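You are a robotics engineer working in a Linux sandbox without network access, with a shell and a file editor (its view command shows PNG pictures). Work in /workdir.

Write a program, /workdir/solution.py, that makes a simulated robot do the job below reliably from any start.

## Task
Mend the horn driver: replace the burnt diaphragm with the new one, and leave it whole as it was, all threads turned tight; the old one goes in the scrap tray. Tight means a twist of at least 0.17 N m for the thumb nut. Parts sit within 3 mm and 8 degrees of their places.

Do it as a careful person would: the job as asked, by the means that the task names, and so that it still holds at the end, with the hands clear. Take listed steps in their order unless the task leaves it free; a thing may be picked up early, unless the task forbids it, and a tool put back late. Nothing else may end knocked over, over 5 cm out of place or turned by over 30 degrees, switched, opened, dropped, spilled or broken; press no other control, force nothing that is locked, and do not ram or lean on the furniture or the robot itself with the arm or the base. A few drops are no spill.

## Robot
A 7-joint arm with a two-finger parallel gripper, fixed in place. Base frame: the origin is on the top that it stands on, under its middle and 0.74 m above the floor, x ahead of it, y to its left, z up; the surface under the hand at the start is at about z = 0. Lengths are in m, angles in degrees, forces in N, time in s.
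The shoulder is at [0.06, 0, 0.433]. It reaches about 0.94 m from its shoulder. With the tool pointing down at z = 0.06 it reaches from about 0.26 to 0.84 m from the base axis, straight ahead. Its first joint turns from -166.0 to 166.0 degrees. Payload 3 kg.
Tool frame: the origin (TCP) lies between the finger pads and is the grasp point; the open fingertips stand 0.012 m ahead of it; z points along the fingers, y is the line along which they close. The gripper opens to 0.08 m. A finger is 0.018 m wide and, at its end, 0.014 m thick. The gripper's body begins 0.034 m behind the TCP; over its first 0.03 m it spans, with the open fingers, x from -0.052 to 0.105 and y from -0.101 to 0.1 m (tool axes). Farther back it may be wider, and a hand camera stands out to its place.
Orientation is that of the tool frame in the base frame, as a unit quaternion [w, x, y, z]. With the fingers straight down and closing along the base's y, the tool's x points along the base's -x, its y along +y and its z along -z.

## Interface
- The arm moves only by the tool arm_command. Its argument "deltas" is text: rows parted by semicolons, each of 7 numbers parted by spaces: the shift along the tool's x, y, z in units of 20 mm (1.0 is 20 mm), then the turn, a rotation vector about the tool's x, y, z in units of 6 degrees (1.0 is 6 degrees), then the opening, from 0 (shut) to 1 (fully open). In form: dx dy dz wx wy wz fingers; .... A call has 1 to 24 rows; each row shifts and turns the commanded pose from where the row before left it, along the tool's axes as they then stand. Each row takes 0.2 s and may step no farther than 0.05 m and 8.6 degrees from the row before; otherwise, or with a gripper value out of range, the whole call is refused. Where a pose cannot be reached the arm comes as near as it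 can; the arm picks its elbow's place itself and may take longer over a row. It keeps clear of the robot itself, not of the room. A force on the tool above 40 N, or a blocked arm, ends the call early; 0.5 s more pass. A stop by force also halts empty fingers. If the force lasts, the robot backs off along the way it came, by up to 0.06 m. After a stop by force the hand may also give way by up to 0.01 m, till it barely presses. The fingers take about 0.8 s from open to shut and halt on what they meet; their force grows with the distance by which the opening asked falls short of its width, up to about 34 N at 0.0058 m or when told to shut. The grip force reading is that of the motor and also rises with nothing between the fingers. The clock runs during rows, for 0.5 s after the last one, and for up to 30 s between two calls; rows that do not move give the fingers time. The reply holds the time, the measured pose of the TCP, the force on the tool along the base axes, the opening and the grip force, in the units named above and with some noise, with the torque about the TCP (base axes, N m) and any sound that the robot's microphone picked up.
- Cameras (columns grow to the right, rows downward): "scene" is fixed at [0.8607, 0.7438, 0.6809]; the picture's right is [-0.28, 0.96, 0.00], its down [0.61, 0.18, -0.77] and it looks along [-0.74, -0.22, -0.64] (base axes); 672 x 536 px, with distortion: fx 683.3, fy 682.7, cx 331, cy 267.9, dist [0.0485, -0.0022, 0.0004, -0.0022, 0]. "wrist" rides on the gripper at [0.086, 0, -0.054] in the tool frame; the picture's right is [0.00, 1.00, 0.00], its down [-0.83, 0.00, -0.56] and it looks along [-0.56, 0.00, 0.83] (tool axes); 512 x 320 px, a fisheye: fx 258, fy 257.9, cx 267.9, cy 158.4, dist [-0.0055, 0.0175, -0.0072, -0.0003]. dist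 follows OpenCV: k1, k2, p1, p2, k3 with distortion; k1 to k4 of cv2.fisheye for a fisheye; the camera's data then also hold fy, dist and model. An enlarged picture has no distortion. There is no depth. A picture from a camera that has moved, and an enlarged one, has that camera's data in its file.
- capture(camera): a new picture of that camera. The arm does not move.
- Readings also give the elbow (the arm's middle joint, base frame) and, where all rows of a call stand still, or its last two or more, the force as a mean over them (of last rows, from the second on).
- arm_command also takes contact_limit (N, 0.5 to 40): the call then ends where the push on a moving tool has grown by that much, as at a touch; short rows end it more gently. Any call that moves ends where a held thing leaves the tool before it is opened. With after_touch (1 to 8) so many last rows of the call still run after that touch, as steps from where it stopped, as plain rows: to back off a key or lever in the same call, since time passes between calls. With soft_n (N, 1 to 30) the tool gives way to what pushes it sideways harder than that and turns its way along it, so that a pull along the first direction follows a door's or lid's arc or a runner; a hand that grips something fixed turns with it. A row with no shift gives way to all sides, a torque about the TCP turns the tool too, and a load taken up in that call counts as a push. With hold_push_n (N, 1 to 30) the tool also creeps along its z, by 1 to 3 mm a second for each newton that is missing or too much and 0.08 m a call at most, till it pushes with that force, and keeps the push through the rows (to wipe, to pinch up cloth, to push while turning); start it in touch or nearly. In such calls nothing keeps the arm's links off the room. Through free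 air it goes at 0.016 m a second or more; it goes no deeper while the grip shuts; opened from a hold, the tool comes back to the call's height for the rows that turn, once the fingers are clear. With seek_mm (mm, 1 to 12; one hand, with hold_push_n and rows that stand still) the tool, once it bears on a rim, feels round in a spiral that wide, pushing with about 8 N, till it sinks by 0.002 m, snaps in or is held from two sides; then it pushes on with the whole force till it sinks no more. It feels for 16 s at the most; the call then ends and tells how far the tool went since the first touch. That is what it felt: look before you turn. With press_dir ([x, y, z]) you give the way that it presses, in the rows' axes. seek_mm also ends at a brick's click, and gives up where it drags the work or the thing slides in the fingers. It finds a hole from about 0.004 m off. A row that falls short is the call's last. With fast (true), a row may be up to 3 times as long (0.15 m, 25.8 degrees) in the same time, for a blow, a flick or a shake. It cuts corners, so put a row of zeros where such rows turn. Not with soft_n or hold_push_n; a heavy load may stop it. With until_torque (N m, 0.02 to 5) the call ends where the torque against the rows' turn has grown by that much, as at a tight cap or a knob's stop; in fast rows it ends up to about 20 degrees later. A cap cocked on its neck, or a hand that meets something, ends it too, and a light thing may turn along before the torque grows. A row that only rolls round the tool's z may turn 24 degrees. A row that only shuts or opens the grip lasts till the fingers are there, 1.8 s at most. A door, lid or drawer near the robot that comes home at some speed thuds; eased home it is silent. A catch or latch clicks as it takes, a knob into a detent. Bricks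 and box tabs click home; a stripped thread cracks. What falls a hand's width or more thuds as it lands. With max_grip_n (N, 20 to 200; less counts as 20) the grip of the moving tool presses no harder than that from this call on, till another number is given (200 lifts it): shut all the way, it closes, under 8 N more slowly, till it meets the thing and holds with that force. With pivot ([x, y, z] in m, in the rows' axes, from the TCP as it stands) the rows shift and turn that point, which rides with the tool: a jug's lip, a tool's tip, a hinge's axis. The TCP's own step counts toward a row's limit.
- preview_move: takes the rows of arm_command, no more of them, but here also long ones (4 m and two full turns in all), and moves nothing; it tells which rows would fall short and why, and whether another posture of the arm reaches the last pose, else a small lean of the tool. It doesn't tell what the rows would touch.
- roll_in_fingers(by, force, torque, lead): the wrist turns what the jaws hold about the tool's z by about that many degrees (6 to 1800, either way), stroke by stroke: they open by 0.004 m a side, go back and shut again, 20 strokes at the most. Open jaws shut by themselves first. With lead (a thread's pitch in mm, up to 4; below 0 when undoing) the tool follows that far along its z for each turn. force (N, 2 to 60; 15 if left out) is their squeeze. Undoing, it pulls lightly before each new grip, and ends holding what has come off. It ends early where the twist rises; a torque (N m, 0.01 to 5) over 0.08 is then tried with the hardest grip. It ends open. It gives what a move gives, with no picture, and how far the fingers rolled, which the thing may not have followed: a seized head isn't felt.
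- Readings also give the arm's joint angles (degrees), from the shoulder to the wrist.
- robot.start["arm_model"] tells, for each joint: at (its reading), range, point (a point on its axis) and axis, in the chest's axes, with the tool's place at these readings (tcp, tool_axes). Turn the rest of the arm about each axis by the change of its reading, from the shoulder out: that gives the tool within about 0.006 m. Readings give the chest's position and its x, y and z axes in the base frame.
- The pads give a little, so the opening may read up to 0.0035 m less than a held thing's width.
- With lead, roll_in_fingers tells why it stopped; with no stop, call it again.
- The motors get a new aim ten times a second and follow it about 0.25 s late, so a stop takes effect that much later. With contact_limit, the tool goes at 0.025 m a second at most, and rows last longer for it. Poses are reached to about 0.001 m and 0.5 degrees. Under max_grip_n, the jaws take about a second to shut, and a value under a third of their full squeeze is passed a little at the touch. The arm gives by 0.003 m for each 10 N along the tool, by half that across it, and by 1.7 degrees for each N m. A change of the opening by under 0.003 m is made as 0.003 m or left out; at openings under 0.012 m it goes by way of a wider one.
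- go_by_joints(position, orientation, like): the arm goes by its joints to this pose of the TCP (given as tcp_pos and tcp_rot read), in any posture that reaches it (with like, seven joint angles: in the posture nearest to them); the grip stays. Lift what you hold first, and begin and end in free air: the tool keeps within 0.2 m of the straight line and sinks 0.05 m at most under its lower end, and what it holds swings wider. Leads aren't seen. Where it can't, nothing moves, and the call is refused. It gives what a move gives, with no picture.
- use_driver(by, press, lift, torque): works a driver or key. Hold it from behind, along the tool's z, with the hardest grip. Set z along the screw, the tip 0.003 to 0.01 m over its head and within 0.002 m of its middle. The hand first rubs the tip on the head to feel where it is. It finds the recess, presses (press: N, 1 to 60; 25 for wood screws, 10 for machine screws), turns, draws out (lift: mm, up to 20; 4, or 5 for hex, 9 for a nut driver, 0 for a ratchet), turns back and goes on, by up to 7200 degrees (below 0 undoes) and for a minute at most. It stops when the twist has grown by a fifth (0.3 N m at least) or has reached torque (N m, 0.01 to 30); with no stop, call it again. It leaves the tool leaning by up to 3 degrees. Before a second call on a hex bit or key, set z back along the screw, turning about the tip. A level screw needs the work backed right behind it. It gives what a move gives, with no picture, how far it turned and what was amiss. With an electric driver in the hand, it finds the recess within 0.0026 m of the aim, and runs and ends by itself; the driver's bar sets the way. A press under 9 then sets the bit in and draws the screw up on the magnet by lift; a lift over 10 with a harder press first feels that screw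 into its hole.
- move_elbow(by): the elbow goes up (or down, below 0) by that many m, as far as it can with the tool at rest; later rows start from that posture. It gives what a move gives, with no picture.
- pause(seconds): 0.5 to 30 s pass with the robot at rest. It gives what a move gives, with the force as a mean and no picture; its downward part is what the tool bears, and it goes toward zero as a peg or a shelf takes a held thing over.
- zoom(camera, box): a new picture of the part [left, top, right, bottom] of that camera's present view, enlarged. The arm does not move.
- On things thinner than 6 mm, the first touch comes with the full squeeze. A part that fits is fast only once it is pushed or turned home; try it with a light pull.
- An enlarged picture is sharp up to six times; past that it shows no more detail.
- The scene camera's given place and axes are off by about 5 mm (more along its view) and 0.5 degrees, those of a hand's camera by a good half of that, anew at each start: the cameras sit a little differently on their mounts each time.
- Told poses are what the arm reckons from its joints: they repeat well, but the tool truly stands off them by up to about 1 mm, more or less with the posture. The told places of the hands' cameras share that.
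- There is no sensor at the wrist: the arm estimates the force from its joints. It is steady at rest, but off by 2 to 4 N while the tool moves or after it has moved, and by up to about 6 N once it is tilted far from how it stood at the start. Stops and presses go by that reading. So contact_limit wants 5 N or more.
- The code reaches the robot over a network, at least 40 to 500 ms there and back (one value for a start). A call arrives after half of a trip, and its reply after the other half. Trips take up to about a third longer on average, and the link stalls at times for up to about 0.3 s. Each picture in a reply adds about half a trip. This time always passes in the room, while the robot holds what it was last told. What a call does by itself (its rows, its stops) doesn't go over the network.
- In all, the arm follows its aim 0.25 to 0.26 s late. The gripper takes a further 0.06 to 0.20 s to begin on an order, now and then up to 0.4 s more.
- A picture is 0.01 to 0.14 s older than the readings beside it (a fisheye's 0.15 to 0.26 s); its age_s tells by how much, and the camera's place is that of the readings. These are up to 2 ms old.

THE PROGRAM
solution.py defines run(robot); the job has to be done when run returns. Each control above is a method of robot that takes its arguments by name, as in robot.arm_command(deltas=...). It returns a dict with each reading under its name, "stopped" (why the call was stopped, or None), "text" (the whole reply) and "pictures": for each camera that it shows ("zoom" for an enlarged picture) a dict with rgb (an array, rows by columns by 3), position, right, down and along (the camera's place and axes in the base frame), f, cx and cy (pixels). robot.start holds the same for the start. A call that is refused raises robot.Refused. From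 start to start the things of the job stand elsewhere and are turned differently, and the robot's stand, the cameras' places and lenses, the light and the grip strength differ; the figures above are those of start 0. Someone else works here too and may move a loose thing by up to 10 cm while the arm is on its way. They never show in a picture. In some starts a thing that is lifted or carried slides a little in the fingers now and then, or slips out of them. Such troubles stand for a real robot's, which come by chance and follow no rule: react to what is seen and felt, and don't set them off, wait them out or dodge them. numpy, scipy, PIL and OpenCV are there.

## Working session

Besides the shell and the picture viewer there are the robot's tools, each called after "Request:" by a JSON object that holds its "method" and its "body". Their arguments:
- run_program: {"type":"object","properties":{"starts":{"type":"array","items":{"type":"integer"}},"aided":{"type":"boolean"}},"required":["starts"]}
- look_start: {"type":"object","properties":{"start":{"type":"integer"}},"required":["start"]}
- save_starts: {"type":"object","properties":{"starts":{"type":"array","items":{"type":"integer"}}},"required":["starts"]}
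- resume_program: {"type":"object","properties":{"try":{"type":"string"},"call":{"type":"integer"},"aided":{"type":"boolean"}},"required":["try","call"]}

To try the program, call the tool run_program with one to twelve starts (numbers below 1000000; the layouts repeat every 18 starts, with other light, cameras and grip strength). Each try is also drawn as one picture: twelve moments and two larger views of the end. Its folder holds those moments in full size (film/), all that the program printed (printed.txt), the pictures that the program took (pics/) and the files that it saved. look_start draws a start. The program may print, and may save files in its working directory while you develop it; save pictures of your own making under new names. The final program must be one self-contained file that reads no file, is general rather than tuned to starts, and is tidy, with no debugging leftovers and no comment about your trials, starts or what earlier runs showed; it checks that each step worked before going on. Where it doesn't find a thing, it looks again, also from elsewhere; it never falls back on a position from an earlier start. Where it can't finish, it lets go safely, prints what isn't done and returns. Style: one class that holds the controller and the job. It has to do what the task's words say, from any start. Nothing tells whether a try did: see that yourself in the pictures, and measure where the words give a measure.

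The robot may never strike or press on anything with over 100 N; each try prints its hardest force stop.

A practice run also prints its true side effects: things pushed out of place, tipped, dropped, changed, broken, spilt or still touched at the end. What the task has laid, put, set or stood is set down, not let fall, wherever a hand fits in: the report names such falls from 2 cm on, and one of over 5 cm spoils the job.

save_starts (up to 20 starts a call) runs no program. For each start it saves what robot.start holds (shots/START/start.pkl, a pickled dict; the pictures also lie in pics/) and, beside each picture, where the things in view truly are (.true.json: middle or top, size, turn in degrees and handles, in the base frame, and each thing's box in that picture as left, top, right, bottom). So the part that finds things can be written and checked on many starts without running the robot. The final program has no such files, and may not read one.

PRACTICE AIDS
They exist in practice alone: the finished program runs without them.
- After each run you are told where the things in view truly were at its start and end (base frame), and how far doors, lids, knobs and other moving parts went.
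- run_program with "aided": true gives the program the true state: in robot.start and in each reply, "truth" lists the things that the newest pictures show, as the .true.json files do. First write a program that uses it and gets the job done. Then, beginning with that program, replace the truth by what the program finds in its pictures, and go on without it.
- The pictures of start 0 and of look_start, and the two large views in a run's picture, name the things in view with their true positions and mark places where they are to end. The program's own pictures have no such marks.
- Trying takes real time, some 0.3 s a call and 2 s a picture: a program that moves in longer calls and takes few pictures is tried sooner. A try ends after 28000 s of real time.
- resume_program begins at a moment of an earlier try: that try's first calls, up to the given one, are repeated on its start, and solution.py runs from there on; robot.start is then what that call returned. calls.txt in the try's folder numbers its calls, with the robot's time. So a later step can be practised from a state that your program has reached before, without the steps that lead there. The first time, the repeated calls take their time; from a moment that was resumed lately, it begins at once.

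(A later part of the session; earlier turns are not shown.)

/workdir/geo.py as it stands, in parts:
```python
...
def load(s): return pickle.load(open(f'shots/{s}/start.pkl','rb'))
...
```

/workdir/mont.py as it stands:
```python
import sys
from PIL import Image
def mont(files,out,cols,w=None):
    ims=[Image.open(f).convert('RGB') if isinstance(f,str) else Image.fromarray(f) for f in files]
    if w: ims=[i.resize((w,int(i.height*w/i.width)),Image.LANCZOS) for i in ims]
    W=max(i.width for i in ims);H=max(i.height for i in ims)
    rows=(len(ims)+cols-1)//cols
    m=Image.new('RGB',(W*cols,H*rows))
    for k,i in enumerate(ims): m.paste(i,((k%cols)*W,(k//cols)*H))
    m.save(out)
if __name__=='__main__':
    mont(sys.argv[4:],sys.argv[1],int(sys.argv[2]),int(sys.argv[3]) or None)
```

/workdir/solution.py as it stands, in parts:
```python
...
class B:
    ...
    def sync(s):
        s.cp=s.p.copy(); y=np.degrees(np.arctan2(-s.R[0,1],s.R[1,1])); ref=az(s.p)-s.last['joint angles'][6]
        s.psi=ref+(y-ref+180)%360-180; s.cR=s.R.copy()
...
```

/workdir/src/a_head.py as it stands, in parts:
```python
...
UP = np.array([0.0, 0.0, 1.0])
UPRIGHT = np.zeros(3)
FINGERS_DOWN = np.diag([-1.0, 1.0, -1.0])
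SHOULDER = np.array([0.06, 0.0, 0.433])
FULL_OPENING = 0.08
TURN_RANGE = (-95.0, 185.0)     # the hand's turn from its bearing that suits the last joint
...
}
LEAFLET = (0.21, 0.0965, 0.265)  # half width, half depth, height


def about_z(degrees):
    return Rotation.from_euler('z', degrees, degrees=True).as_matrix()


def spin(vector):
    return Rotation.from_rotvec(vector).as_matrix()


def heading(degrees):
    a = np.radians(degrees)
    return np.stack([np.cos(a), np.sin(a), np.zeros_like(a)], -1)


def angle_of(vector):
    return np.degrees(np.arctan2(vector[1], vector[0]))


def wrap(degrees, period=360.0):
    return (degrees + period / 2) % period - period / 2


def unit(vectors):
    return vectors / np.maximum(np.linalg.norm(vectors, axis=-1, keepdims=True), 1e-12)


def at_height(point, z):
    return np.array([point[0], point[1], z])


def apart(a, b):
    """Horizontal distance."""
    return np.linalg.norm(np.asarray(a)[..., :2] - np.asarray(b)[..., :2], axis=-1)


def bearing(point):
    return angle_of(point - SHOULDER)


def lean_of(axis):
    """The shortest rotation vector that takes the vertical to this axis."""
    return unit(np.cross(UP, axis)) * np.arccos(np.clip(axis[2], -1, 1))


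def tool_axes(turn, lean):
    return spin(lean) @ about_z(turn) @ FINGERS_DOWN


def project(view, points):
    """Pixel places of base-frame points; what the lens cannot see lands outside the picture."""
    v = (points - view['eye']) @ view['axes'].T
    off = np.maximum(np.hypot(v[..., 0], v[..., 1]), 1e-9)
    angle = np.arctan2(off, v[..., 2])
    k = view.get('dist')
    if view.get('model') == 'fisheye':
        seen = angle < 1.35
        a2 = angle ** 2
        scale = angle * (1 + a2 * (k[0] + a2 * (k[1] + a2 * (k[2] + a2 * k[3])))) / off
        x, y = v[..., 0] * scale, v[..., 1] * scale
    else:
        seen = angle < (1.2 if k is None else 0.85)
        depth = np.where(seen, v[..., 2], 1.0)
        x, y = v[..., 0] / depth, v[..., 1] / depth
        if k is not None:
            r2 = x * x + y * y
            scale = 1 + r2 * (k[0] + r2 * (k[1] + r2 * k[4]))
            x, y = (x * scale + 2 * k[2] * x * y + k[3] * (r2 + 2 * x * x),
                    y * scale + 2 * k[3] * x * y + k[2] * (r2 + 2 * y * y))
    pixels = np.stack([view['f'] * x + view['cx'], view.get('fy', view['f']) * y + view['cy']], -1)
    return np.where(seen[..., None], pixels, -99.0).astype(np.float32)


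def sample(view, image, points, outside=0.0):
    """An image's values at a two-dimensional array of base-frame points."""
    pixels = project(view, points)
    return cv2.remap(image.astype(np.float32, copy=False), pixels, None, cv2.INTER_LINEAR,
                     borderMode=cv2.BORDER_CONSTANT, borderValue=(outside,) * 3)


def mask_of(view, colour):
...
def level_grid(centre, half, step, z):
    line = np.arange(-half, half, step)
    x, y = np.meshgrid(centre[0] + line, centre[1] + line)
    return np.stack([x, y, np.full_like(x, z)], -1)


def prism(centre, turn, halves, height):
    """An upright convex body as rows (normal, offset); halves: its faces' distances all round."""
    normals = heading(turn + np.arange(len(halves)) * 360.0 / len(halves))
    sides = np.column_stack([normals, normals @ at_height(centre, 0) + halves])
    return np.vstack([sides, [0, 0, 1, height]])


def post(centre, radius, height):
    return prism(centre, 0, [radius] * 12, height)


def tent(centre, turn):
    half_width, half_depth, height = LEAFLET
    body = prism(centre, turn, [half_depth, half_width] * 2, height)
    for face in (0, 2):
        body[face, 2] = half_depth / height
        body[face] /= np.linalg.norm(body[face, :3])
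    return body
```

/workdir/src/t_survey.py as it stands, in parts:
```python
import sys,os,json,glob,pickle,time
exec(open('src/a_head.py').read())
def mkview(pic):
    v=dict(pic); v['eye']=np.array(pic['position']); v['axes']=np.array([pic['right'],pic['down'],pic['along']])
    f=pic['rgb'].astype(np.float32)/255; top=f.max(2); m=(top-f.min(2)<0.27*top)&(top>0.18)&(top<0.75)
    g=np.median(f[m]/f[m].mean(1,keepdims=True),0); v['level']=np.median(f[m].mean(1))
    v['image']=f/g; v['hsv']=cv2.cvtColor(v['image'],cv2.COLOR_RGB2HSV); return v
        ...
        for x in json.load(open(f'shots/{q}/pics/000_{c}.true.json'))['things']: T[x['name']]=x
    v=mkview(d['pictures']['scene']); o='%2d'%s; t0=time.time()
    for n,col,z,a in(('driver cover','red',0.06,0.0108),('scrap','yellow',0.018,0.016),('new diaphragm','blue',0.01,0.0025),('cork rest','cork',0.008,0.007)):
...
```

```bash
cd /workdir && python3 - <<'E'
s=open('src/a_head.py').read()
s=s.replace('''UPRIGHT = np.zeros(3)
''','''UPRIGHT = (0.0, 0.0)
''')
s=s.replace('''def lean_of(axis):
    """The shortest rotation vector that takes the vertical to this axis."""
    return unit(np.cross(UP, axis)) * np.arccos(np.clip(axis[2], -1, 1))


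def tool_axes(turn, lean):
    return spin(lean) @ about_z(turn) @ FINGERS_DOWN
''','''def lean_of(axis):
    """The level rotation vector, in degrees, that takes the vertical to this axis."""
    return unit(np.cross(UP, axis))[:2] * np.degrees(np.arccos(np.clip(axis[2], -1, 1)))


def leaning(lean):
    return spin(np.radians([lean[0], lean[1], 0.0]))


def pose_of(point, turn, lean=UPRIGHT):
    """A tool pose is [x, y, z, turn about the vertical, lean x, lean y]."""
    return np.array([*point, turn, *lean], float)


def tool_axes(pose):
    return leaning(pose[4:]) @ about_z(pose[3]) @ FINGERS_DOWN


def backed(pose, distance):
    """The pose drawn back along the fingers."""
    return pose_of(pose[:3] - distance * tool_axes(pose)[:, 2], pose[3], pose[4:])


def between(start, goal, step):
    """Poses on the straight way to the goal, each at most one row from the last."""
    way = goal - start
    count = max(np.linalg.norm(way[:3]) / step, (abs(way[3]) + np.linalg.norm(way[4:])) / 8, 1)
    return np.linspace(start, goal, int(np.ceil(count)) + 1)[1:]


def lattice(xs, ys, zs, radius=0.0):
    return np.stack(np.meshgrid(xs, ys, zs, [radius]), -1).reshape(-1, 4)


def hand_points(width):
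    """Balls (x, y, z, radius) in the tool frame that cover the hand at this opening."""
    balls = [lattice(np.linspace(-0.024, 0.024, 7), np.linspace(-0.101, 0.101, 26), [-0.034]),
             lattice([-0.034, 0.034], np.linspace(-0.102, 0.102, 11), [-0.06, -0.1]),
             lattice([-0.052, -0.044, -0.036], np.linspace(-0.018, 0.018, 5), [-0.039, -0.09]),
             lattice(np.linspace(0.07, 0.107, 6), np.linspace(-0.02, 0.02, 6), [-0.042, -0.09]),
             lattice([0], [0], [-0.15, -0.2, -0.25], 0.052),
             lattice([0], [-0.068], [-0.125], 0.024)]
    for out, z in ((0, 0.012), (0.007, 0.012), (0.014, 0.012), (0.015, 0), (0.027, -0.028)):
        balls.append(lattice([-0.009, -0.003, 0.003, 0.009], np.array([-1, 1]) * (width / 2 + out), [z]))
    return np.vstack(balls)


def wrist_of(pose):
    """Where the arm's wrist is at this tool pose."""
    along, out = tool_axes(pose)[:, 2], heading(bearing(pose[:3]))
    return pose[:3] - 0.207 * along - 0.088 * unit(out - (out @ along) * along)
''')
s=s.replace('''LEAFLET = (0.21, 0.0965, 0.265)  # half width, half depth, height
''','''# Colour, height at which it shows, and area, of the things as they are told in a wide picture.
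LOOKS = {
    'cover': ('red', 0.012, 0.0108),
    'tray': ('yellow', 0.018, 0.0155),
    'cork': ('cork', 0.008, 0.0068),
    'new': ('blue', 0.010, 0.0025),
    'burnt': ('brown', 0.010, 0.0025),
    'nut': ('brass', 0.018, 0.0007),
}
LEAFLET = (0.21, 0.0965, 0.265)  # half width, half depth, height
''')
open('src/a_head.py','w').write(s)
E
cat > src/b_motion.py <<'E'


class HornDriverJob:
    """Drives the arm, reads the pictures and carries out the repair.

    A step raises LookupError when a part is not where it was taken to be; the step is then
    begun anew with a fresh look. RuntimeError means that the job cannot go on.
    """

    def __init__(self, robot):
        self.robot = robot
        self.held = None                # (shape, opening) of what the fingers hold
        self.read(robot.start)
        self.aim, self.grip = self.pose.copy(), 1.0
        lens = robot.start['pictures']['wrist']
        axes = tool_axes(self.pose)
        self.lens = dict(lens, eye=axes.T @ (lens['position'] - self.pose[:3]),
                         axes=np.array([lens['right'], lens['down'], lens['along']]) @ axes)
        self.mount_shift, self.mount_turn = np.zeros(3), np.eye(3)
        self.scene_shift = np.zeros(3)
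        self.balance = {}
        self.leaflet = None
        self.bodies = {'stand': [prism(np.array([-0.03, 0.035]), 0, [0.18] * 4, 0.11)]}

    # ---------------------------------------------------------------- moving

    def read(self, reply):
        """Keeps a reply's readings."""
        w, x, y, z = reply['tcp_rot']
        axes = Rotation.from_quat([x, y, z, w]).as_matrix()
        point = np.array(reply['tcp_pos'])
        lean = lean_of(-axes[:, 2])
        turn = angle_of(leaning(lean).T @ -axes[:, 0])
        by_joint = bearing(point) - reply['joint angles'][6]
        self.pose = pose_of(point, by_joint + wrap(turn - by_joint), lean)
        self.opening = reply['opening']
        self.reply = reply

    def send(self, poses, grips, **limits):
        """Runs through the poses; returns why the arm stopped early, or None."""
        for first in range(0, len(poses), 24):
            rows = []
            for pose, grip in zip(poses[first:first + 24], grips[first:first + 24]):
                axes = tool_axes(self.aim)
                turn = Rotation.from_matrix(axes.T @ tool_axes(pose)).as_rotvec(degrees=True)
                row = [*(axes.T @ (pose[:3] - self.aim[:3]) / 0.02), *(turn / 6), grip]
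                rows.append(' '.join('%.5f' % value for value in row))
                self.aim, self.grip = pose.copy(), grip
            self.read(self.robot.arm_command(deltas=';'.join(rows), **limits))
            stopped = self.reply['stopped']
            if stopped:
                self.aim = self.pose.copy()
            if self.held and self.opening < self.held[1] - 0.008:
                self.held = None
                raise LookupError('the part slipped out of the fingers')
            if stopped:
                return stopped
        return None

    def move(self, goal, step=0.03, rest=0, **limits):
        poses = list(between(self.aim, goal, step)) + [goal] * rest
        return self.send(poses, [self.grip] * len(poses), **limits)

    def set_opening(self, width):
        self.send([self.aim] * 2, [width / FULL_OPENING] * 2)

    def clearance(self, poses, width, ignore=()):
        """For each pose, the least gap between the arm, with what it holds, and the known things."""
        hand = hand_points(width)
        if self.held:
            hand = np.vstack([hand, self.held[0]])
        bodies = [body for name, group in self.bodies.items() if name not in ignore for body in group]
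        gaps = []
        for pose in poses:
            wrist = wrist_of(pose)
            forearm = wrist + np.outer(np.arange(0, 0.3, 0.05), unit(SHOULDER + 0.15 * UP - wrist))
            points = np.vstack([pose[:3] + hand[:, :3] @ tool_axes(pose).T, forearm])
            radii = np.concatenate([hand[:, 3], np.full(len(forearm), 0.07)])
            off_table = np.where(np.r_[hand[:, 2], -np.ones(len(forearm))] < -0.02, points[:, 2], 1.0)
            gaps.append(min(off_table.min(), *(
                ((points @ body[:, :3].T - body[:, 3]).max(1) - radii).min() for body in bodies)))
        return np.array(gaps)

    @staticmethod
    def within_reach(pose):
        wrist = wrist_of(pose)
        return (np.linalg.norm(wrist - SHOULDER) < 0.700
                and (wrist - SHOULDER) @ heading(bearing(pose[:3])) > 0.135
                and TURN_RANGE[0] <= pose[3] - bearing(pose[:3]) <= TURN_RANGE[1])

    def choose(self, poses, costs, width, ignore=(), ample=0.02):
        """The cheapest reachable pose, where a gap under the ample one counts heavily against it."""
        options = [(pose, cost) for pose, cost in zip(poses, costs) if self.within_reach(pose)]
        if not options:
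            return None
        poses, costs = map(np.array, zip(*options))
        gaps = self.clearance(poses, width, ignore)
        best = np.argmin(costs + 100 * np.maximum(1 - gaps / ample, 0) ** 2 + 1e6 * (gaps < 0.001))
        return poses[best] if gaps[best] >= 0.001 else None

    def travel(self, goal):
        """Goes to a pose in free air by the lowest way that clears everything."""
        start, width = self.aim.copy(), max(self.opening, self.grip * FULL_OPENING)
        ends = self.clearance([start, goal], width).min()
        needed = min(0.015, ends - 0.002)
        for height in np.arange(max(start[2], goal[2]), 0.42, 0.02):
            lifted = pose_of(at_height(start, height), start[3], start[4:])
            over = pose_of(at_height(goal, height), goal[3], goal[4:])
            turned_first = pose_of(lifted[:3], goal[3], start[4:])
            turned_last = pose_of(over[:3], start[3], goal[4:])
            for detour in ([], [turned_first], [turned_last]):
                corners = [start, lifted, *detour, over, goal]
                legs = [(a, b) for a, b in zip(corners, corners[1:]) if not np.allclose(a, b)]
                way = [pose for a, b in legs for pose in between(a, b, 0.03)] + [goal] * 2
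                turns = [pose[3] - bearing(pose[:3]) for pose in way]
                if max(turns) > TURN_RANGE[1] + 15 or min(turns) < TURN_RANGE[0] - 15:
                    continue
                if self.clearance(way, width).min() >= needed:
                    stopped = self.send(way, [self.grip] * len(way))
                    if stopped:
                        self.move(backed(self.aim, 0.03))
                        raise LookupError('the arm was stopped on its way: ' + stopped)
                    return
        raise LookupError('there is no free way for the arm')

    def settle(self, goal, within=0.0003):
        """Corrects the aim until the measured pose lies on the goal."""
        for _ in range(4):
            miss = goal - self.pose
            if apart(goal, self.pose) < within and np.abs(miss[3:]).max() < 0.35:
                return
            self.move(self.aim + miss * 0.8, rest=1)

    # ---------------------------------------------------------------- pictures

    def view(self, picture, camera):
        """A picture with its colours balanced and its camera's place corrected."""
        image = picture['rgb'].astype(np.float32) / 255
        if camera not in self.balance:
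            top = image.max(2)
            grey = image[(top - image.min(2) < 0.27 * top) & (top > 0.18) & (top < 0.75)]
            self.balance[camera] = np.median(grey / grey.mean(1, keepdims=True), 0), np.median(grey)
        gains, level = self.balance[camera]
        image /= gains
        view = dict(picture, image=image, level=level, hsv=cv2.cvtColor(image, cv2.COLOR_RGB2HSV),
                    tool=tool_axes(self.pose) if camera == 'wrist' else None)
        self.place_camera(view)
        return view

    def place_camera(self, view):
        tool = view['tool']
        view['eye'] = np.array(view['position'])
        view['axes'] = np.array([view['right'], view['down'], view['along']])
        if tool is None:
            view['eye'] += self.scene_shift
        else:
            view['eye'] += tool @ self.mount_shift
            view['axes'] = view['axes'] @ (tool @ self.mount_turn @ tool.T).T

    def wide(self, camera):
        return self.view(self.robot.capture(camera=camera)['pictures'][camera], camera)

    def close_up(self, centre, radius):
        """An enlarged picture from the hand's camera of a ball in space."""
        local = tool_axes(self.pose).T @ (centre - self.pose[:3])
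        ways = unit(lattice([-1, 0, 1], [-1, 0, 1], [-1, 0, 1])[:, :3])
        pixels = project(self.lens, local + radius * ways)
        size = self.lens['rgb'].shape[1::-1]
        box = np.clip([pixels.min(0), pixels.max(0)], 0, size).round().astype(int)
        if (box[1] - box[0]).min() < 16:
            raise LookupError("the place is out of the hand camera's sight")
        reply = self.robot.zoom(camera='wrist', box=box.ravel().tolist())
        return self.view(reply['pictures']['zoom'], 'wrist')

    def patches(self, view, kind, floor=0.0, around=SHOULDER, half=1.0):
        """Things of a kind in a wide picture, likeliest first, as (score, centre, turn)."""
        colour, z, area = LOOKS[kind]
        step = 0.0025 if half > 0.5 else 0.0015
        grid = level_grid(around, half, step, floor + z)
        table = sample(view, mask_of(view, 'table'), grid, np.nan)
        mask = (sample(view, mask_of(view, colour), grid) > 0.5).astype(np.uint8)
        mask = cv2.morphologyEx(mask, cv2.MORPH_CLOSE, np.ones((3, 3), np.uint8))
        found = []
        for outline in cv2.findContours(mask, cv2.RETR_EXTERNAL, cv2.CHAIN_APPROX_SIMPLE)[0]:
            size = cv2.contourArea(cv2.convexHull(outline)) * step ** 2 / area
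            if not 0.3 < size < 2.5:
                continue
            middle, sides, turn = cv2.minAreaRect(outline)
            centre = grid[0, 0] + step * np.array([*middle, 0])
            if self.leaflet is not None:
                body, sight = self.bodies['leaflet'][0], np.linspace(view['eye'], centre, 200)
                if (sight @ body[:, :3].T - body[:, 3]).max(1).min() < -0.004:
                    continue
            ring = middle + heading(np.arange(0, 360, 10))[:, :2] * (max(sides) / 2 + 0.025 / step)
            about = cv2.remap(table, ring[None].astype(np.float32), None, cv2.INTER_NEAREST)
            on_table = np.nansum(about) / max(np.isfinite(about).sum(), 18)
            score = min(size, 1 / size) ** 0.5 * min(sides) / max(sides) * (0.1 + 0.9 * on_table)
            found.append((score, centre, turn + 90 * (sides[1] > sides[0])))
        return sorted(found, key=lambda patch: -patch[0])

    def find_leaflet(self, views, near):
        """Fits the outline of the standing leaflet's printed face, which is turned toward near."""
        half_width, half_depth, height = LEAFLET
        papers = [cv2.GaussianBlur(mask_of(view, 'paper').astype(np.float32), (0, 0), 1.5)
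                  for view in views]

        def frame(margin):
            across, rise = np.linspace(-half_width, half_width, 14), np.linspace(0.05, 0.95, 7)
            y = np.r_[across, across, [half_width + margin] * 7, [-half_width - margin] * 7]
            up = np.r_[[-margin / height] * 14, [1 + margin / height] * 14, rise, rise]
            return np.stack([half_depth * (up - 1), y, height * up], -1)

        def best(origin, turns, depths, shifts, margin):
            marks, weights = np.vstack([frame(-margin), frame(margin)]), np.repeat([2, 1, 1], 14) / 56
            offsets, results = lattice(depths, shifts, [0])[:, :3], []
            for turn in turns:
                centres = at_height(origin, 0) + offsets @ about_z(turn).T
                score = -0.01 * np.linalg.norm(offsets, axis=1)
                for view, paper in zip(views, papers):
                    seen = sample(view, paper, centres[:, None] + marks @ about_z(turn).T, np.nan)
                    score += np.nan_to_num(seen[:, :42] - seen[:, 42:], nan=0.2) @ weights / len(views)
                results.append((score.max(), centres[score.argmax()], turn))
            return max(results, key=lambda result: result[0])

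        _, centre, turn = best(near, np.arange(0, 360, 4), np.arange(0.14, 0.5, 0.01),
                               np.arange(-0.25, 0.25, 0.015), 0.012)
        score, centre, turn = best(centre, turn + np.arange(-4, 4.1), np.arange(-0.016, 0.017, 0.002),
                                   np.arange(-0.024, 0.025, 0.004), 0.006)
        if score > 0.3:
            self.leaflet = centre, turn
            self.bodies['leaflet'] = [tent(centre, turn)]
E
cat > src/d_collect.py <<'E'


def run(robot):
    import pickle
    j=HornDriverJob(robot); data={}
    sc=j.view(robot.start['pictures']['scene'],'scene')
    drv=j.patches(sc,'cover',0.05)[0][1]
    j.find_leaflet([sc],drv)
    j.bodies['driver']=[post(drv,0.064,0.09)]
    def keep(tag,v): data.setdefault(tag,[]).append(({k:x for k,x in v.items() if k not in('image','hsv')},j.pose.copy(),j.aim.copy()))
    az=bearing(drv)
    j.travel(pose_of(at_height(drv,0.22),az))
    w=j.wide('wrist'); keep('wide',w)
    d2=j.patches(w,'cover',0.05,drv,0.25)[0][1]
    print('driver',drv,d2)
    j.scene_shift=at_height(d2-drv,0); drv=d2
    sc=j.wide('scene'); keep('scene',sc); j.find_leaflet([sc],drv)
    for z,t in ((0.16,-70),(0.135,-70),(0.11,10),(0.135,90),(0.11,170),(0.16,170)):
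        j.travel(pose_of(at_height(drv,z),az+t))
        keep('cal',j.close_up(at_height(drv,0.066),0.07))
        if z>0.13: keep('wide',j.wide('wrist'))
    print('new',j.patches(sc,'new')[:2])
    new=j.patches(sc,'new')[0][1]
    prev=None
    for k in range(2):
        az=bearing(new); poses=[];costs=[]
        for t in range(-90,186,15):
            for l in (0,10,20):
                for z in (0.1,0.13,0.16):
                    lean=heading(az-90)[:2]*l
                    poses.append(backed(pose_of(new,az+t,lean),z)); costs.append(l+100*z+(0.02*abs(az+t-j.aim[3]) if prev is None else 0.5*abs(abs(wrap(az+t-prev))-120)))
        p=j.choose(poses,costs,0.08); prev=p[3]; print('look',p.round(3),round(az))
        j.travel(p); w=j.wide('wrist'); keep('nwide',w)
        f=j.patches(w,'new',0,new,0.2); print(f[:1],j.patches(w,'cork',0,new,0.2)[:1]); new=f[0][1]
        keep('new',j.close_up(new,0.042))
    j.travel(pose_of(at_height(drv,0.2),bearing(drv)))
    pickle.dump((data,j.balance,drv,new,j.leaflet),open('data.pkl','wb'))
E
cat src/a_head.py src/b_motion.py src/d_collect.py > solution.py && python3 -c "import ast;ast.parse(open('/workdir/solution.py').read())"
```

```text
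(no output)
```

Request:
{"method": "run_program", "body": {"starts": [0,5,12,13], "aided": true}}

```text
start 0: the program ran to its end; ended at 52 s after 27 calls; force stops 0; side effects: none; picture: runs/019_start0/film.png
truly, at the start (base frame, m): new diaphragm middle [0.026, 0.519, 0.017], turned -152.0 degrees; driver cover middle [0.155, 0.552, 0.063], turned 45.0 degrees; thumb nut middle [0.123, 0.584, 0.073], turned 45.0 degrees; thumb nut middle [0.144, 0.507, 0.073], turned 45.0 degrees; thumb nut middle [0.2, 0.563, 0.073], turned 45.0 degrees; scrap top [0.354, 0.778, 0.004], turned 41.0 degrees; cork rest middle [0.032, 0.47, 0.009], turned 44.0 degrees; driver magnet middle [0.156, 0.552, 0.033], turned 45.0 degrees; driver leaflet middle [0.013, 0.764, 0.133], turned 50.0 degrees
truly, at the end (base frame, m): new diaphragm middle [0.026, 0.519, 0.017], turned -152.0 degrees; driver cover middle [0.155, 0.552, 0.063], turned 45.0 degrees; thumb nut middle [0.123, 0.584, 0.073], turned 45.0 degrees; thumb nut middle [0.144, 0.507, 0.073], turned 45.0 degrees; thumb nut middle [0.2, 0.563, 0.073], turned 45.0 degrees; scrap top [0.354, 0.778, 0.004], turned 41.0 degrees; driver magnet middle [0.156, 0.552, 0.033], turned 45.0 degrees; cork rest middle [0.032, 0.47, 0.009], turned 44.0 degrees; driver leaflet middle [0.013, 0.764, 0.133], turned 50.0 degrees; scrap tray middle [0.354, 0.778, 0.014], turned 41.0 degrees
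driver [0.15441185 0.55735291 0.062     ] [0.15459315 0.54805441 0.062     ]
new [(np.float64(0.2228757450782957), array([0.00125008, 0.50875015, 0.01      ]), 45.0)]
look [1.00000e-03 5.09000e-01 1.10000e-01 2.61587e+02 0.00000e+00 0.00000e+00] 97
[(np.float64(0.6152261090975846), array([0.02625008, 0.51425015, 0.01      ]), 90.0)] [(np.float64(0.8033074619680471), array([0.03085891, 0.46964774, 0.008     ]), 133.72697067260742)]
look [ 0.026  0.514  0.11  18.755  0.     0.   ] 94
[(np.float64(0.5020225902101566), array([0.03122509, 0.51967517, 0.01      ]), 161.56504821777344)] [(np.float64(0.7316343046506847), array([0.03097806, 0.47027354, 0.008     ]), 133.2642936706543)]

start 5: the program ran to its end; ended at 40 s after 27 calls; force stops 0; side effects: none; picture: runs/019_start5/film.png
truly, at the start (base frame, m): new diaphragm middle [0.421, 0.581, 0.007], turned -163.0 degrees; driver cover middle [0.281, 0.6, 0.063], turned -90.0 degrees; thumb nut middle [0.326, 0.6, 0.073], turned -90.0 degrees; thumb nut middle [0.257, 0.64, 0.073], turned -90.0 degrees; thumb nut middle [0.257, 0.56, 0.073], turned -90.0 degrees; scrap top [0.3, 0.3, 0.004], turned -94.0 degrees; scrap tray middle [0.3, 0.3, 0.014], turned -94.0 degrees; driver magnet middle [0.28, 0.6, 0.033], turned -90.0 degrees
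truly, at the end (base frame, m): new diaphragm middle [0.421, 0.581, 0.007], turned -163.0 degrees; driver cover middle [0.281, 0.6, 0.063], turned -90.0 degrees; thumb nut middle [0.326, 0.6, 0.073], turned -90.0 degrees; thumb nut middle [0.257, 0.64, 0.073], turned -90.0 degrees; thumb nut middle [0.257, 0.56, 0.073], turned -90.0 degrees; driver magnet middle [0.28, 0.6, 0.033], turned -90.0 degrees; cork rest middle [0.27, 0.83, 0.009], turned -82.0 degrees; driver leaflet middle [0.594, 0.559, 0.133], turned -98.0 degrees; scrap tray middle [0.3, 0.3, 0.014], turned -94.0 degrees
driver [0.271875   0.59562515 0.062     ] [0.27610202 0.5996208  0.062     ]
new [(np.float64(0.8967126447482837), array([0.42  , 0.5725, 0.01  ]), 90.0), (np.float64(0.06532731683969241), array([0.81375015, 0.24500015, 0.01      ]), 135.0)]
look [ 4.20000e-01  5.72000e-01  1.10000e-01  2.37837e+02  0.00000e+00
 -0.00000e+00] 58
[(np.float64(0.9670056876771719), array([0.421, 0.578, 0.01 ]), 90.0)] []
look [ 0.421  0.578  0.11  -1.988  0.    -0.   ] 58
[(np.float64(0.9004673301915969), array([0.422  , 0.58275, 0.01   ]), 180.0)] []

start 12: the program ran to its end; ended at 36 s after 26 calls; force stops 0; side effects: none; picture: runs/019_start12/film.png
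truly, at the start (base frame, m): new diaphragm middle [0.105, 0.757, 0.013], turned 5.0 degrees; driver cover middle [0.281, 0.6, 0.063], turned -90.0 degrees; thumb nut middle [0.326, 0.6, 0.073], turned -90.0 degrees; thumb nut middle [0.257, 0.64, 0.073], turned -90.0 degrees; thumb nut middle [0.257, 0.56, 0.073], turned -90.0 degrees; scrap top [0.3, 0.3, 0.004], turned -94.0 degrees; driver magnet middle [0.28, 0.6, 0.033], turned -90.0 degrees; cork rest middle [0.14, 0.804, 0.009], turned -55.0 degrees
truly, at the end (base frame, m): new diaphragm middle [0.105, 0.757, 0.013], turned 5.0 degrees; driver cover middle [0.281, 0.6, 0.063], turned -90.0 degrees; thumb nut middle [0.326, 0.6, 0.073], turned -90.0 degrees; thumb nut middle [0.257, 0.64, 0.073], turned -90.0 degrees; thumb nut middle [0.257, 0.56, 0.073], turned -90.0 degrees; scrap top [0.3, 0.3, 0.004], turned -94.0 degrees; driver magnet middle [0.28, 0.6, 0.033], turned -90.0 degrees; driver leaflet middle [0.562, 0.602, 0.133], turned -88.0 degrees; cork rest middle [0.14, 0.804, 0.009], turned -55.0 degrees; scrap tray middle [0.3, 0.3, 0.014], turned -94.0 degrees
driver [0.2725 0.585  0.062 ] [0.281925   0.59622499 0.062     ]
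new [(np.float64(0.6676388914980045), array([0.1125 , 0.74625, 0.01   ]), 116.56505012512207), (np.float64(0.09097299669231544), array([-0.13156166,  0.01251564,  0.01      ]), 87.1375961303711)]
look [ 1.13000e-01  7.46000e-01  1.10000e-01  2.35976e+02  0.00000e+00
 -0.00000e+00] 86
[(np.float64(0.6100835594299718), array([0.10187502, 0.75437502, 0.01      ]), 135.0)] [(np.float64(0.7516859089414554), array([0.13872818, 0.80270974, 0.008     ]), 124.99201965332031)]
look [ 1.02000e-01  7.54000e-01  1.10000e-01  1.16823e+02  0.00000e+00
 -0.00000e+00] 87
[(np.float64(0.5956773369365975), array([0.10327211, 0.76128679, 0.01      ]), 104.03624439239502)] [(np.float64(0.7730522864585947), array([0.13780102, 0.80309304, 0.008     ]), 34.69515609741211)]

start 13: the program ran to its end; ended at 34 s after 26 calls; force stops 0; side effects: none; picture: runs/019_start13/film.png
truly, at the start (base frame, m): new diaphragm middle [0.825, 0.157, 0.011], turned 131.0 degrees; driver cover middle [0.65, 0.169, 0.063], turned 180.0 degrees; thumb nut middle [0.65, 0.124, 0.073], turned 180.0 degrees; thumb nut middle [0.69, 0.193, 0.073], turned 180.0 degrees; thumb nut middle [0.61, 0.193, 0.073], turned 180.0 degrees; scrap top [0.35, 0.15, 0.004], turned 176.0 degrees; driver magnet middle [0.65, 0.17, 0.033], turned 180.0 degrees; driver leaflet middle [0.582, -0.105, 0.133], turned 172.0 degrees; scrap tray middle [0.35, 0.15, 0.014], turned 176.0 degrees; cork rest middle [0.787, 0.1, 0.009], turned 178.0 degrees
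truly, at the end (base frame, m): new diaphragm middle [0.825, 0.157, 0.011], turned 131.0 degrees; driver cover middle [0.65, 0.169, 0.063], turned 180.0 degrees; thumb nut middle [0.65, 0.124, 0.073], turned 180.0 degrees; thumb nut middle [0.69, 0.193, 0.073], turned 180.0 degrees; thumb nut middle [0.61, 0.193, 0.073], turned 180.0 degrees; scrap top [0.35, 0.15, 0.004], turned 176.0 degrees; driver magnet middle [0.65, 0.17, 0.033], turned 180.0 degrees; cork rest middle [0.787, 0.1, 0.009], turned 178.0 degrees; driver leaflet middle [0.582, -0.105, 0.133], turned 172.0 degrees; scrap tray middle [0.35, 0.15, 0.014], turned 176.0 degrees
driver [0.65600021 0.15325005 0.062     ] [0.65125021 0.16725005 0.062     ]
new [(np.float64(0.3789726892997343), array([0.84366806, 0.14340149, 0.01      ]), 140.19443130493164)]
look [ 8.2700e-01  1.4000e-01  1.0800e-01  1.9037e+02  1.8000e+00 -9.8370e+00] 10
[(np.float64(0.7272716612900557), array([0.82254308, 0.15827651, 0.01      ]), 45.0)] [(np.float64(0.6939753130177007), array([0.78661921, 0.10243646, 0.008     ]), 178.09085083007812)]
look [ 0.823  0.158  0.14  71.726  0.    -0.   ] 12
[(np.float64(0.7268242314063112), array([0.82879308, 0.16077651, 0.01      ]), 180.0)] [(np.float64(0.7332300915113884), array([0.78957986, 0.10428082, 0.008     ]), 177.20729064941406)]
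```

```bash
cd /workdir && python3 - <<'E'
import pickle
from mont import mont
ims=[]
for s in (0,13):
    data=pickle.load(open(f'runs/019_start{s}/data.pkl','rb'))[0]
    ims+=[v['rgb'] for v,_,_ in data['cal'][1:4]]+[v['rgb'] for v,_,_ in data['new']]
    for v,p,a in data['cal']: print(v['rgb'].shape,v['f'],((p-a)*[1000,1000,1000,1,1,1]).round(2))
mont(ims,'v/a.png',5,400)
E
```

```text
(512, 512, 3) 547.9 [ 0.31  0.05  0.1   0.17 -0.14  0.22]
(512, 512, 3) 470.9 [ 0.01 -0.55  0.    0.17 -0.14  0.22]
(512, 512, 3) 389.9 [-0.49 -0.25  0.2   0.02  0.   -0.16]
(512, 512, 3) 466.4 [-0.29 -0.45 -0.7  -0.14 -0.13 -0.22]
(512, 512, 3) 388.4 [ 0.11 -0.15 -0.1  -0.08 -0.09 -0.07]
(512, 512, 3) 545.3 [ 0.21 -0.35 -0.3  -0.08 -0.09 -0.07]
(512, 512, 3) 548.5 [-0.55  0.45 -0.3  -0.21  0.1  -0.05]
(512, 512, 3) 471.1 [ 0.25  0.65  0.1  -0.21  0.26 -0.01]
(512, 512, 3) 388.4 [ 0.25 -0.05  0.    0.07 -0.14  0.09]
(512, 512, 3) 474.0 [ 0.05 -0.05  0.3   0.12 -0.32 -0.04]
(512, 512, 3) 388.8 [ 0.05  0.55  0.2   0.05 -0.11 -0.12]
(512, 512, 3) 544.7 [-0.85  0.35  0.1  -0.06 -0.11 -0.12]
```

View /workdir/v/a.png

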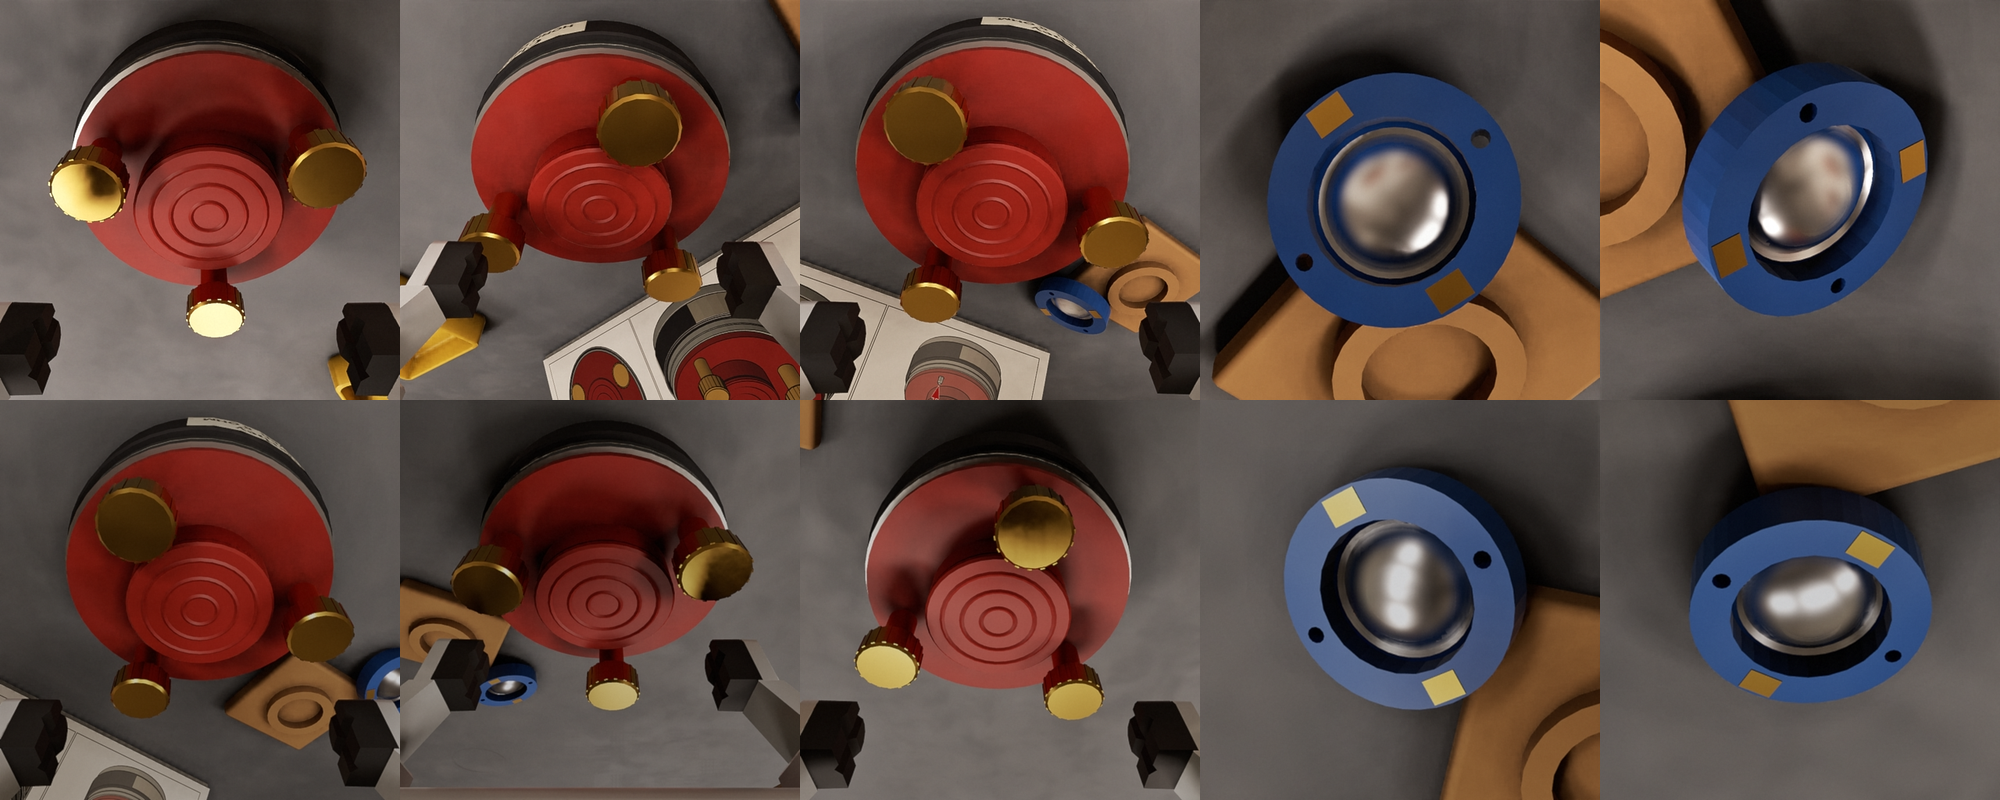

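```bash
cd /workdir && cat > src/a2_shapes.py <<'E'


def outlines(shape, eye):
    """The edges of a shape that an eye sees, all in the shape's frame.

    Returns their points, the directions across them, the piece of each, and which of them
    border on the background.
    """
    points, alongs, outs, pieces, borders = [], [], [], [], []

    def add(piece, places, along, out, border):
        points.append(places)
        alongs.append(np.broadcast_to(along, places.shape))
        outs.append(np.broadcast_to(out, places.shape))
        pieces.append(np.full(len(places), piece))
        borders.append(np.broadcast_to(border, len(places)))

    for piece, (x, y, bottom, top, radius, _) in enumerate(shape):
        middle = np.array([x, y, 0.0])
        out = heading(np.linspace(0, 360, int(np.clip(radius * 2400, 16, 96)), endpoint=False))
        ring = middle + radius * out
        wall_seen = (((eye - ring) * out).sum(1) > 0) & (top > bottom)
        for z, side in ((top, 1), (bottom, -1))[:1 + (top > bottom)]:
            cap_seen = side * (eye[2] - z) > 0
            seen = wall_seen | cap_seen
            add(piece, (ring + z * UP)[seen], np.cross(UP, out[seen]), out[seen] + side * UP,
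                (wall_seen != cap_seen)[seen])
        if top > bottom and apart(eye, middle) > radius:
            heights = np.arange(bottom + 0.001, top - 0.0005, 0.0015)[:, None]
            for side in (-1, 1):
                swing = side * np.degrees(np.arccos(radius / apart(eye, middle)))
                flank = heading(angle_of(eye - middle) + swing)
                add(piece, middle + radius * flank + heights * UP, UP, flank, True)
    points, alongs, outs, pieces, borders = map(np.concatenate, (points, alongs, outs, pieces, borders))

    sight = eye - points
    seen = np.ones(len(points), bool)
    for piece, (x, y, bottom, top, radius, _) in enumerate(shape):
        if top > bottom:
            rise = np.where(np.abs(sight[:, 2]) < 1e-9, 1e-9, sight[:, 2])
            slab = np.sort([(z - points[:, 2]) / rise for z in (bottom + 0.0004, top - 0.0004)], 0)
            offset, level = points[:, :2] - [x, y], sight[:, :2]
            nearest = np.clip(-(offset * level).sum(1) / (level ** 2).sum(1), *np.maximum(slab, 0))
            inside = np.linalg.norm(offset + nearest[:, None] * level, axis=1) < radius + 0.0004
            seen &= ~(inside & (slab[1] > 0) & (pieces != piece))
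    across = unit(np.cross(sight, alongs))
    across *= np.sign((across * outs).sum(1))[:, None]
    return points[seen], across[seen], pieces[seen], borders[seen]


def find_edges(view, image, points, across, reach, colour=False):
    """How far across each point the nearest clear edge lies, and how clear it is (0 to 1)."""
    offsets = np.linspace(-1.4 * reach, 1.4 * reach, 57)
    profile = sample(view, image, points[:, None] + offsets[:, None] * across[:, None], np.nan)
    slope = gaussian_filter1d(profile, 2.5, axis=1, order=1) * 2.5 * np.sqrt(2 * np.pi)
    if colour:
        clarity = np.nan_to_num(-slope - 0.25) / 0.4
    else:
        brightness = gaussian_filter1d(profile.max(2), 5, axis=1)
        clarity = np.nan_to_num(np.linalg.norm(slope, axis=2) / (brightness + 0.1) - 0.03) / 0.25
    peaks = np.zeros(clarity.shape, bool)
    peaks[:, 8:-8] = (clarity[:, 8:-8] >= clarity[:, 7:-9]) & (clarity[:, 8:-8] > clarity[:, 9:-7])
    appeal = np.where(peaks, np.sqrt(np.maximum(clarity, 0)) * np.exp(-0.5 * (offsets / reach) ** 2), 0)
    best, rows = np.clip(appeal.argmax(1), 1, len(offsets) - 2), np.arange(len(points))
    before, peak, after = (clarity[rows, best + shift] for shift in (-1, 0, 1))
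    nudge = 0.5 * (after - before) / np.maximum(2 * peak - before - after, 1e-6)
    return (offsets[best] + np.clip(nudge, -0.5, 0.5) * (offsets[1] - offsets[0]),
            np.clip(peak, 0, 1) * (appeal[rows, best] > 0))
E
cat > src/t_geom.py <<'E'
import sys,pickle,glob,time
exec(open('src/a_head.py').read()); exec(open('src/a2_shapes.py').read())
from mont import mont
def load(run,tag):
    data,bal,drv,new,leaf=pickle.load(open(run+'/data.pkl','rb')); V=[]
    for v,p,a in data[tag]:
        v['image']=v['rgb'].astype(np.float32)/255/bal['wrist'][0]; v['hsv']=cv2.cvtColor(v['image'],cv2.COLOR_RGB2HSV); V.append(v)
    return V,drv,new
def place(V,ms,mt):
    for v in V:
        T=v['tool']; v['eye']=np.array(v['position'])+T@ms; v['axes']=np.array([v['right'],v['down'],v['along']])@(T@mt@T.T).T
def fit(shape,c,A,V,sig,stages,mount=None,msig=None):
    ms,mt=mount if mount else (np.zeros(3),np.eye(3))
    for reach,col in stages:
        place(V,ms,mt); J=[];D=[];W=[];info=[]
        for vi,v in enumerate(V):
            P,M,pc,b=outlines(shape,A.T@(v['eye']-c)); Pl=P;Ml=M; P=c+P@A.T; M=M@A.T
            if col:
                d=np.zeros(len(P));w=d.copy()
                for name in {s[5] for s in shape if s[5]}:
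                    k=b&np.array([s[5]==name for s in shape])[pc]
                    d[k],w[k]=find_edges(v,mask_of(v,name),P[k],M[k],reach,True)
            else: d,w=find_edges(v,v['image'],P,M,reach)
            J.append(np.hstack([M,np.cross(P-c,M),-M@v['tool'],-np.cross(P-v['eye'],M)@v['tool']]));D.append(d);W.append(w); info.append((P,M,pc,b,Pl,Ml,d,w))
        J,D,W=map(np.concatenate,(J,D,W)); S=np.r_[sig,msig if msig is not None else np.zeros(6)]; Js=J*S; x=np.zeros(12); sc=reach/4
        for it in range(6):
            r=D-Js@x; ww=W/(1+(r/(sc*(3 if it<2 else 1)))**2)**2
            x=np.linalg.solve(Js.T@(Js*ww[:,None])+np.eye(12)*sc**2,Js.T@(ww*D))
        x*=S; c=c+x[:3]; A=spin(x[3:6])@A; ms=ms+x[6:9]; mt=spin(x[9:])@mt
    place(V,ms,mt)
    return c,A,(ms,mt),info
def draw(v,inf,scale=2):
    im=cv2.resize(v['rgb'],None,fx=scale,fy=scale,interpolation=cv2.INTER_CUBIC); P,M,pc,b,_,_,d,w=inf
    for u,dd,ww in zip(project(v,P),d,w):
        cv2.circle(im,tuple(((u+0.5)*scale-0.5).round().astype(int).tolist()),1,(0,255,0) if ww>0.2 and abs(dd)<0.0003 else (255,0,255),-1)
    return im
if __name__=='__main__':
  studs=[0.046*heading(a)[:2] for a in (90,210,330)]
  for run in sorted(glob.glob('runs/019_*')):
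    V,drv,new=load(run,'cal')
    cover=[(0,0,0.052,0.057,0.058,'red')]
    c,A,m,info=fit(cover,at_height(drv,0),np.eye(3),V,[.01,.01,0,0,0,0],[(0.01,1),(0.006,1),(0.003,1),(0.002,1)],None,[.003]*3+[.005]*3)
    ang=np.arange(0,360,1.); sc=sum(sample(v,mask_of(v,'brass'),(c+0.046*heading(ang)+0.088*UP)[:,None]+0.009*heading(np.arange(0,360,30))).mean(1) for v in V)
    yaw=gaussian_filter1d(sc.reshape(3,120).sum(0),4,mode='wrap').argmax()-90
    A=about_z(yaw)
    shape=cover+[(0,0,0.057,0.074,0.030,None)]+[(*s,0.077,0.087,0.0122,None) for s in studs]+[(*s,0.088,0.088,0.011,None) for s in studs]+[(*s,0.057,0.077,0.006,None) for s in studs]
    c,A,m,info=fit(shape,c,A,V,[.01,.01,0,0,0,.1],[(0.002,0),(0.001,0),(0.001,0),(0.0007,0)],m,[.003]*3+[.005]*3)
    print(run,c.round(4),round(angle_of(A[:,0]),2),(m[0]*1000).round(2),Rotation.from_matrix(m[1]).as_rotvec(degrees=True).round(2))
    pickle.dump((c,A,m),open(run+'/cal.pkl','wb'))
    if run.endswith('start0'):
        mont([draw(v,i) for v,i in zip(V[1:4:2],info[1:4:2])],'v/a.png',2)
E
PYTHONPATH=. python3 src/t_geom.py
```

```text
Traceback (most recent call last):
  File "/workdir/src/t_geom.py", line 2, in <module>
    exec(open('src/a_head.py').read()); exec(open('src/a2_shapes.py').read())
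    ~~~~^^^^^^^^^^^^^^^^^^^^^^^^^^^^^^
  File "<string>", line 2, in <module>
ModuleNotFoundError: No module named 'cv2'
```

View /workdir/v/a.png

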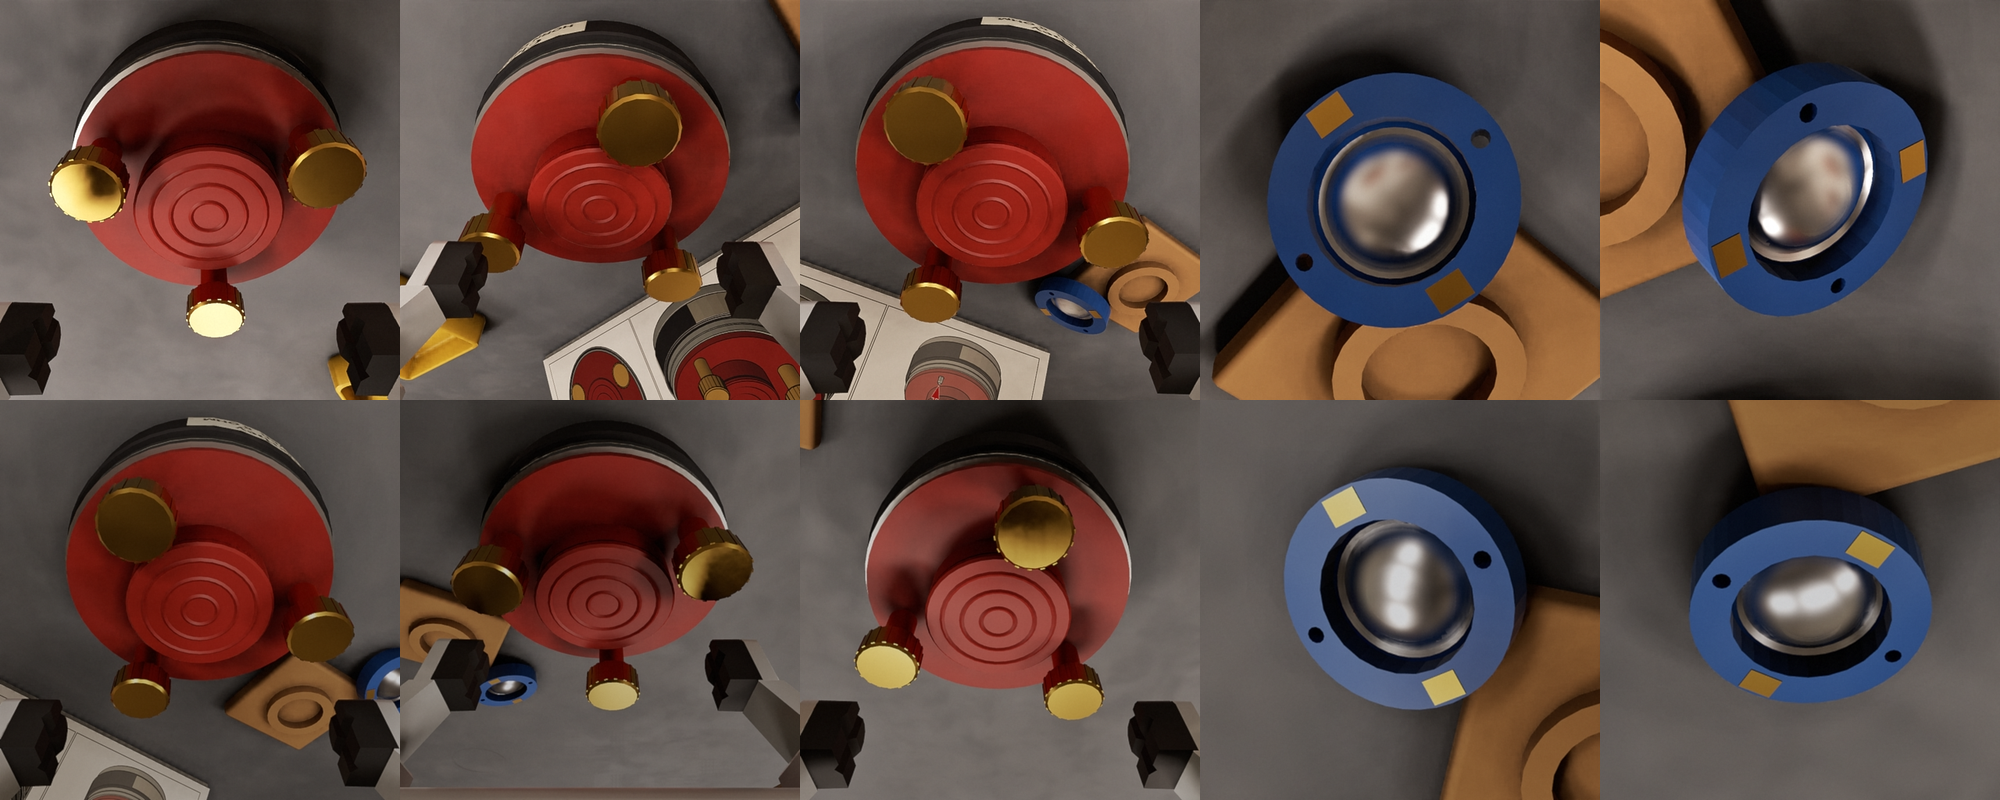

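```bash
cd /workdir && sed -i 's/^import sys,pickle,glob,time/import sys,pickle,glob,time; sys.path.append(".")/' src/t_geom.py && python3 src/t_geom.py
```

```text
runs/019_start0 [0.1551 0.5514 0.    ] -74.69 [-0.76 -0.08 -1.03] [ 0.23  0.43 -0.29]
runs/019_start12 [0.2802 0.6    0.    ] -90.2 [ 1.24  0.14 -1.2 ] [-0.21  0.27  0.01]
runs/019_start13 [0.6501 0.1703 0.    ] -60.24 [ 3.14  1.55 -4.17] [ 0.05  0.18 -0.01]
runs/019_start5 [0.2793 0.6002 0.    ] -89.87 [ 1.68 -2.26 -2.08] [-0.04  0.4   0.02]
```

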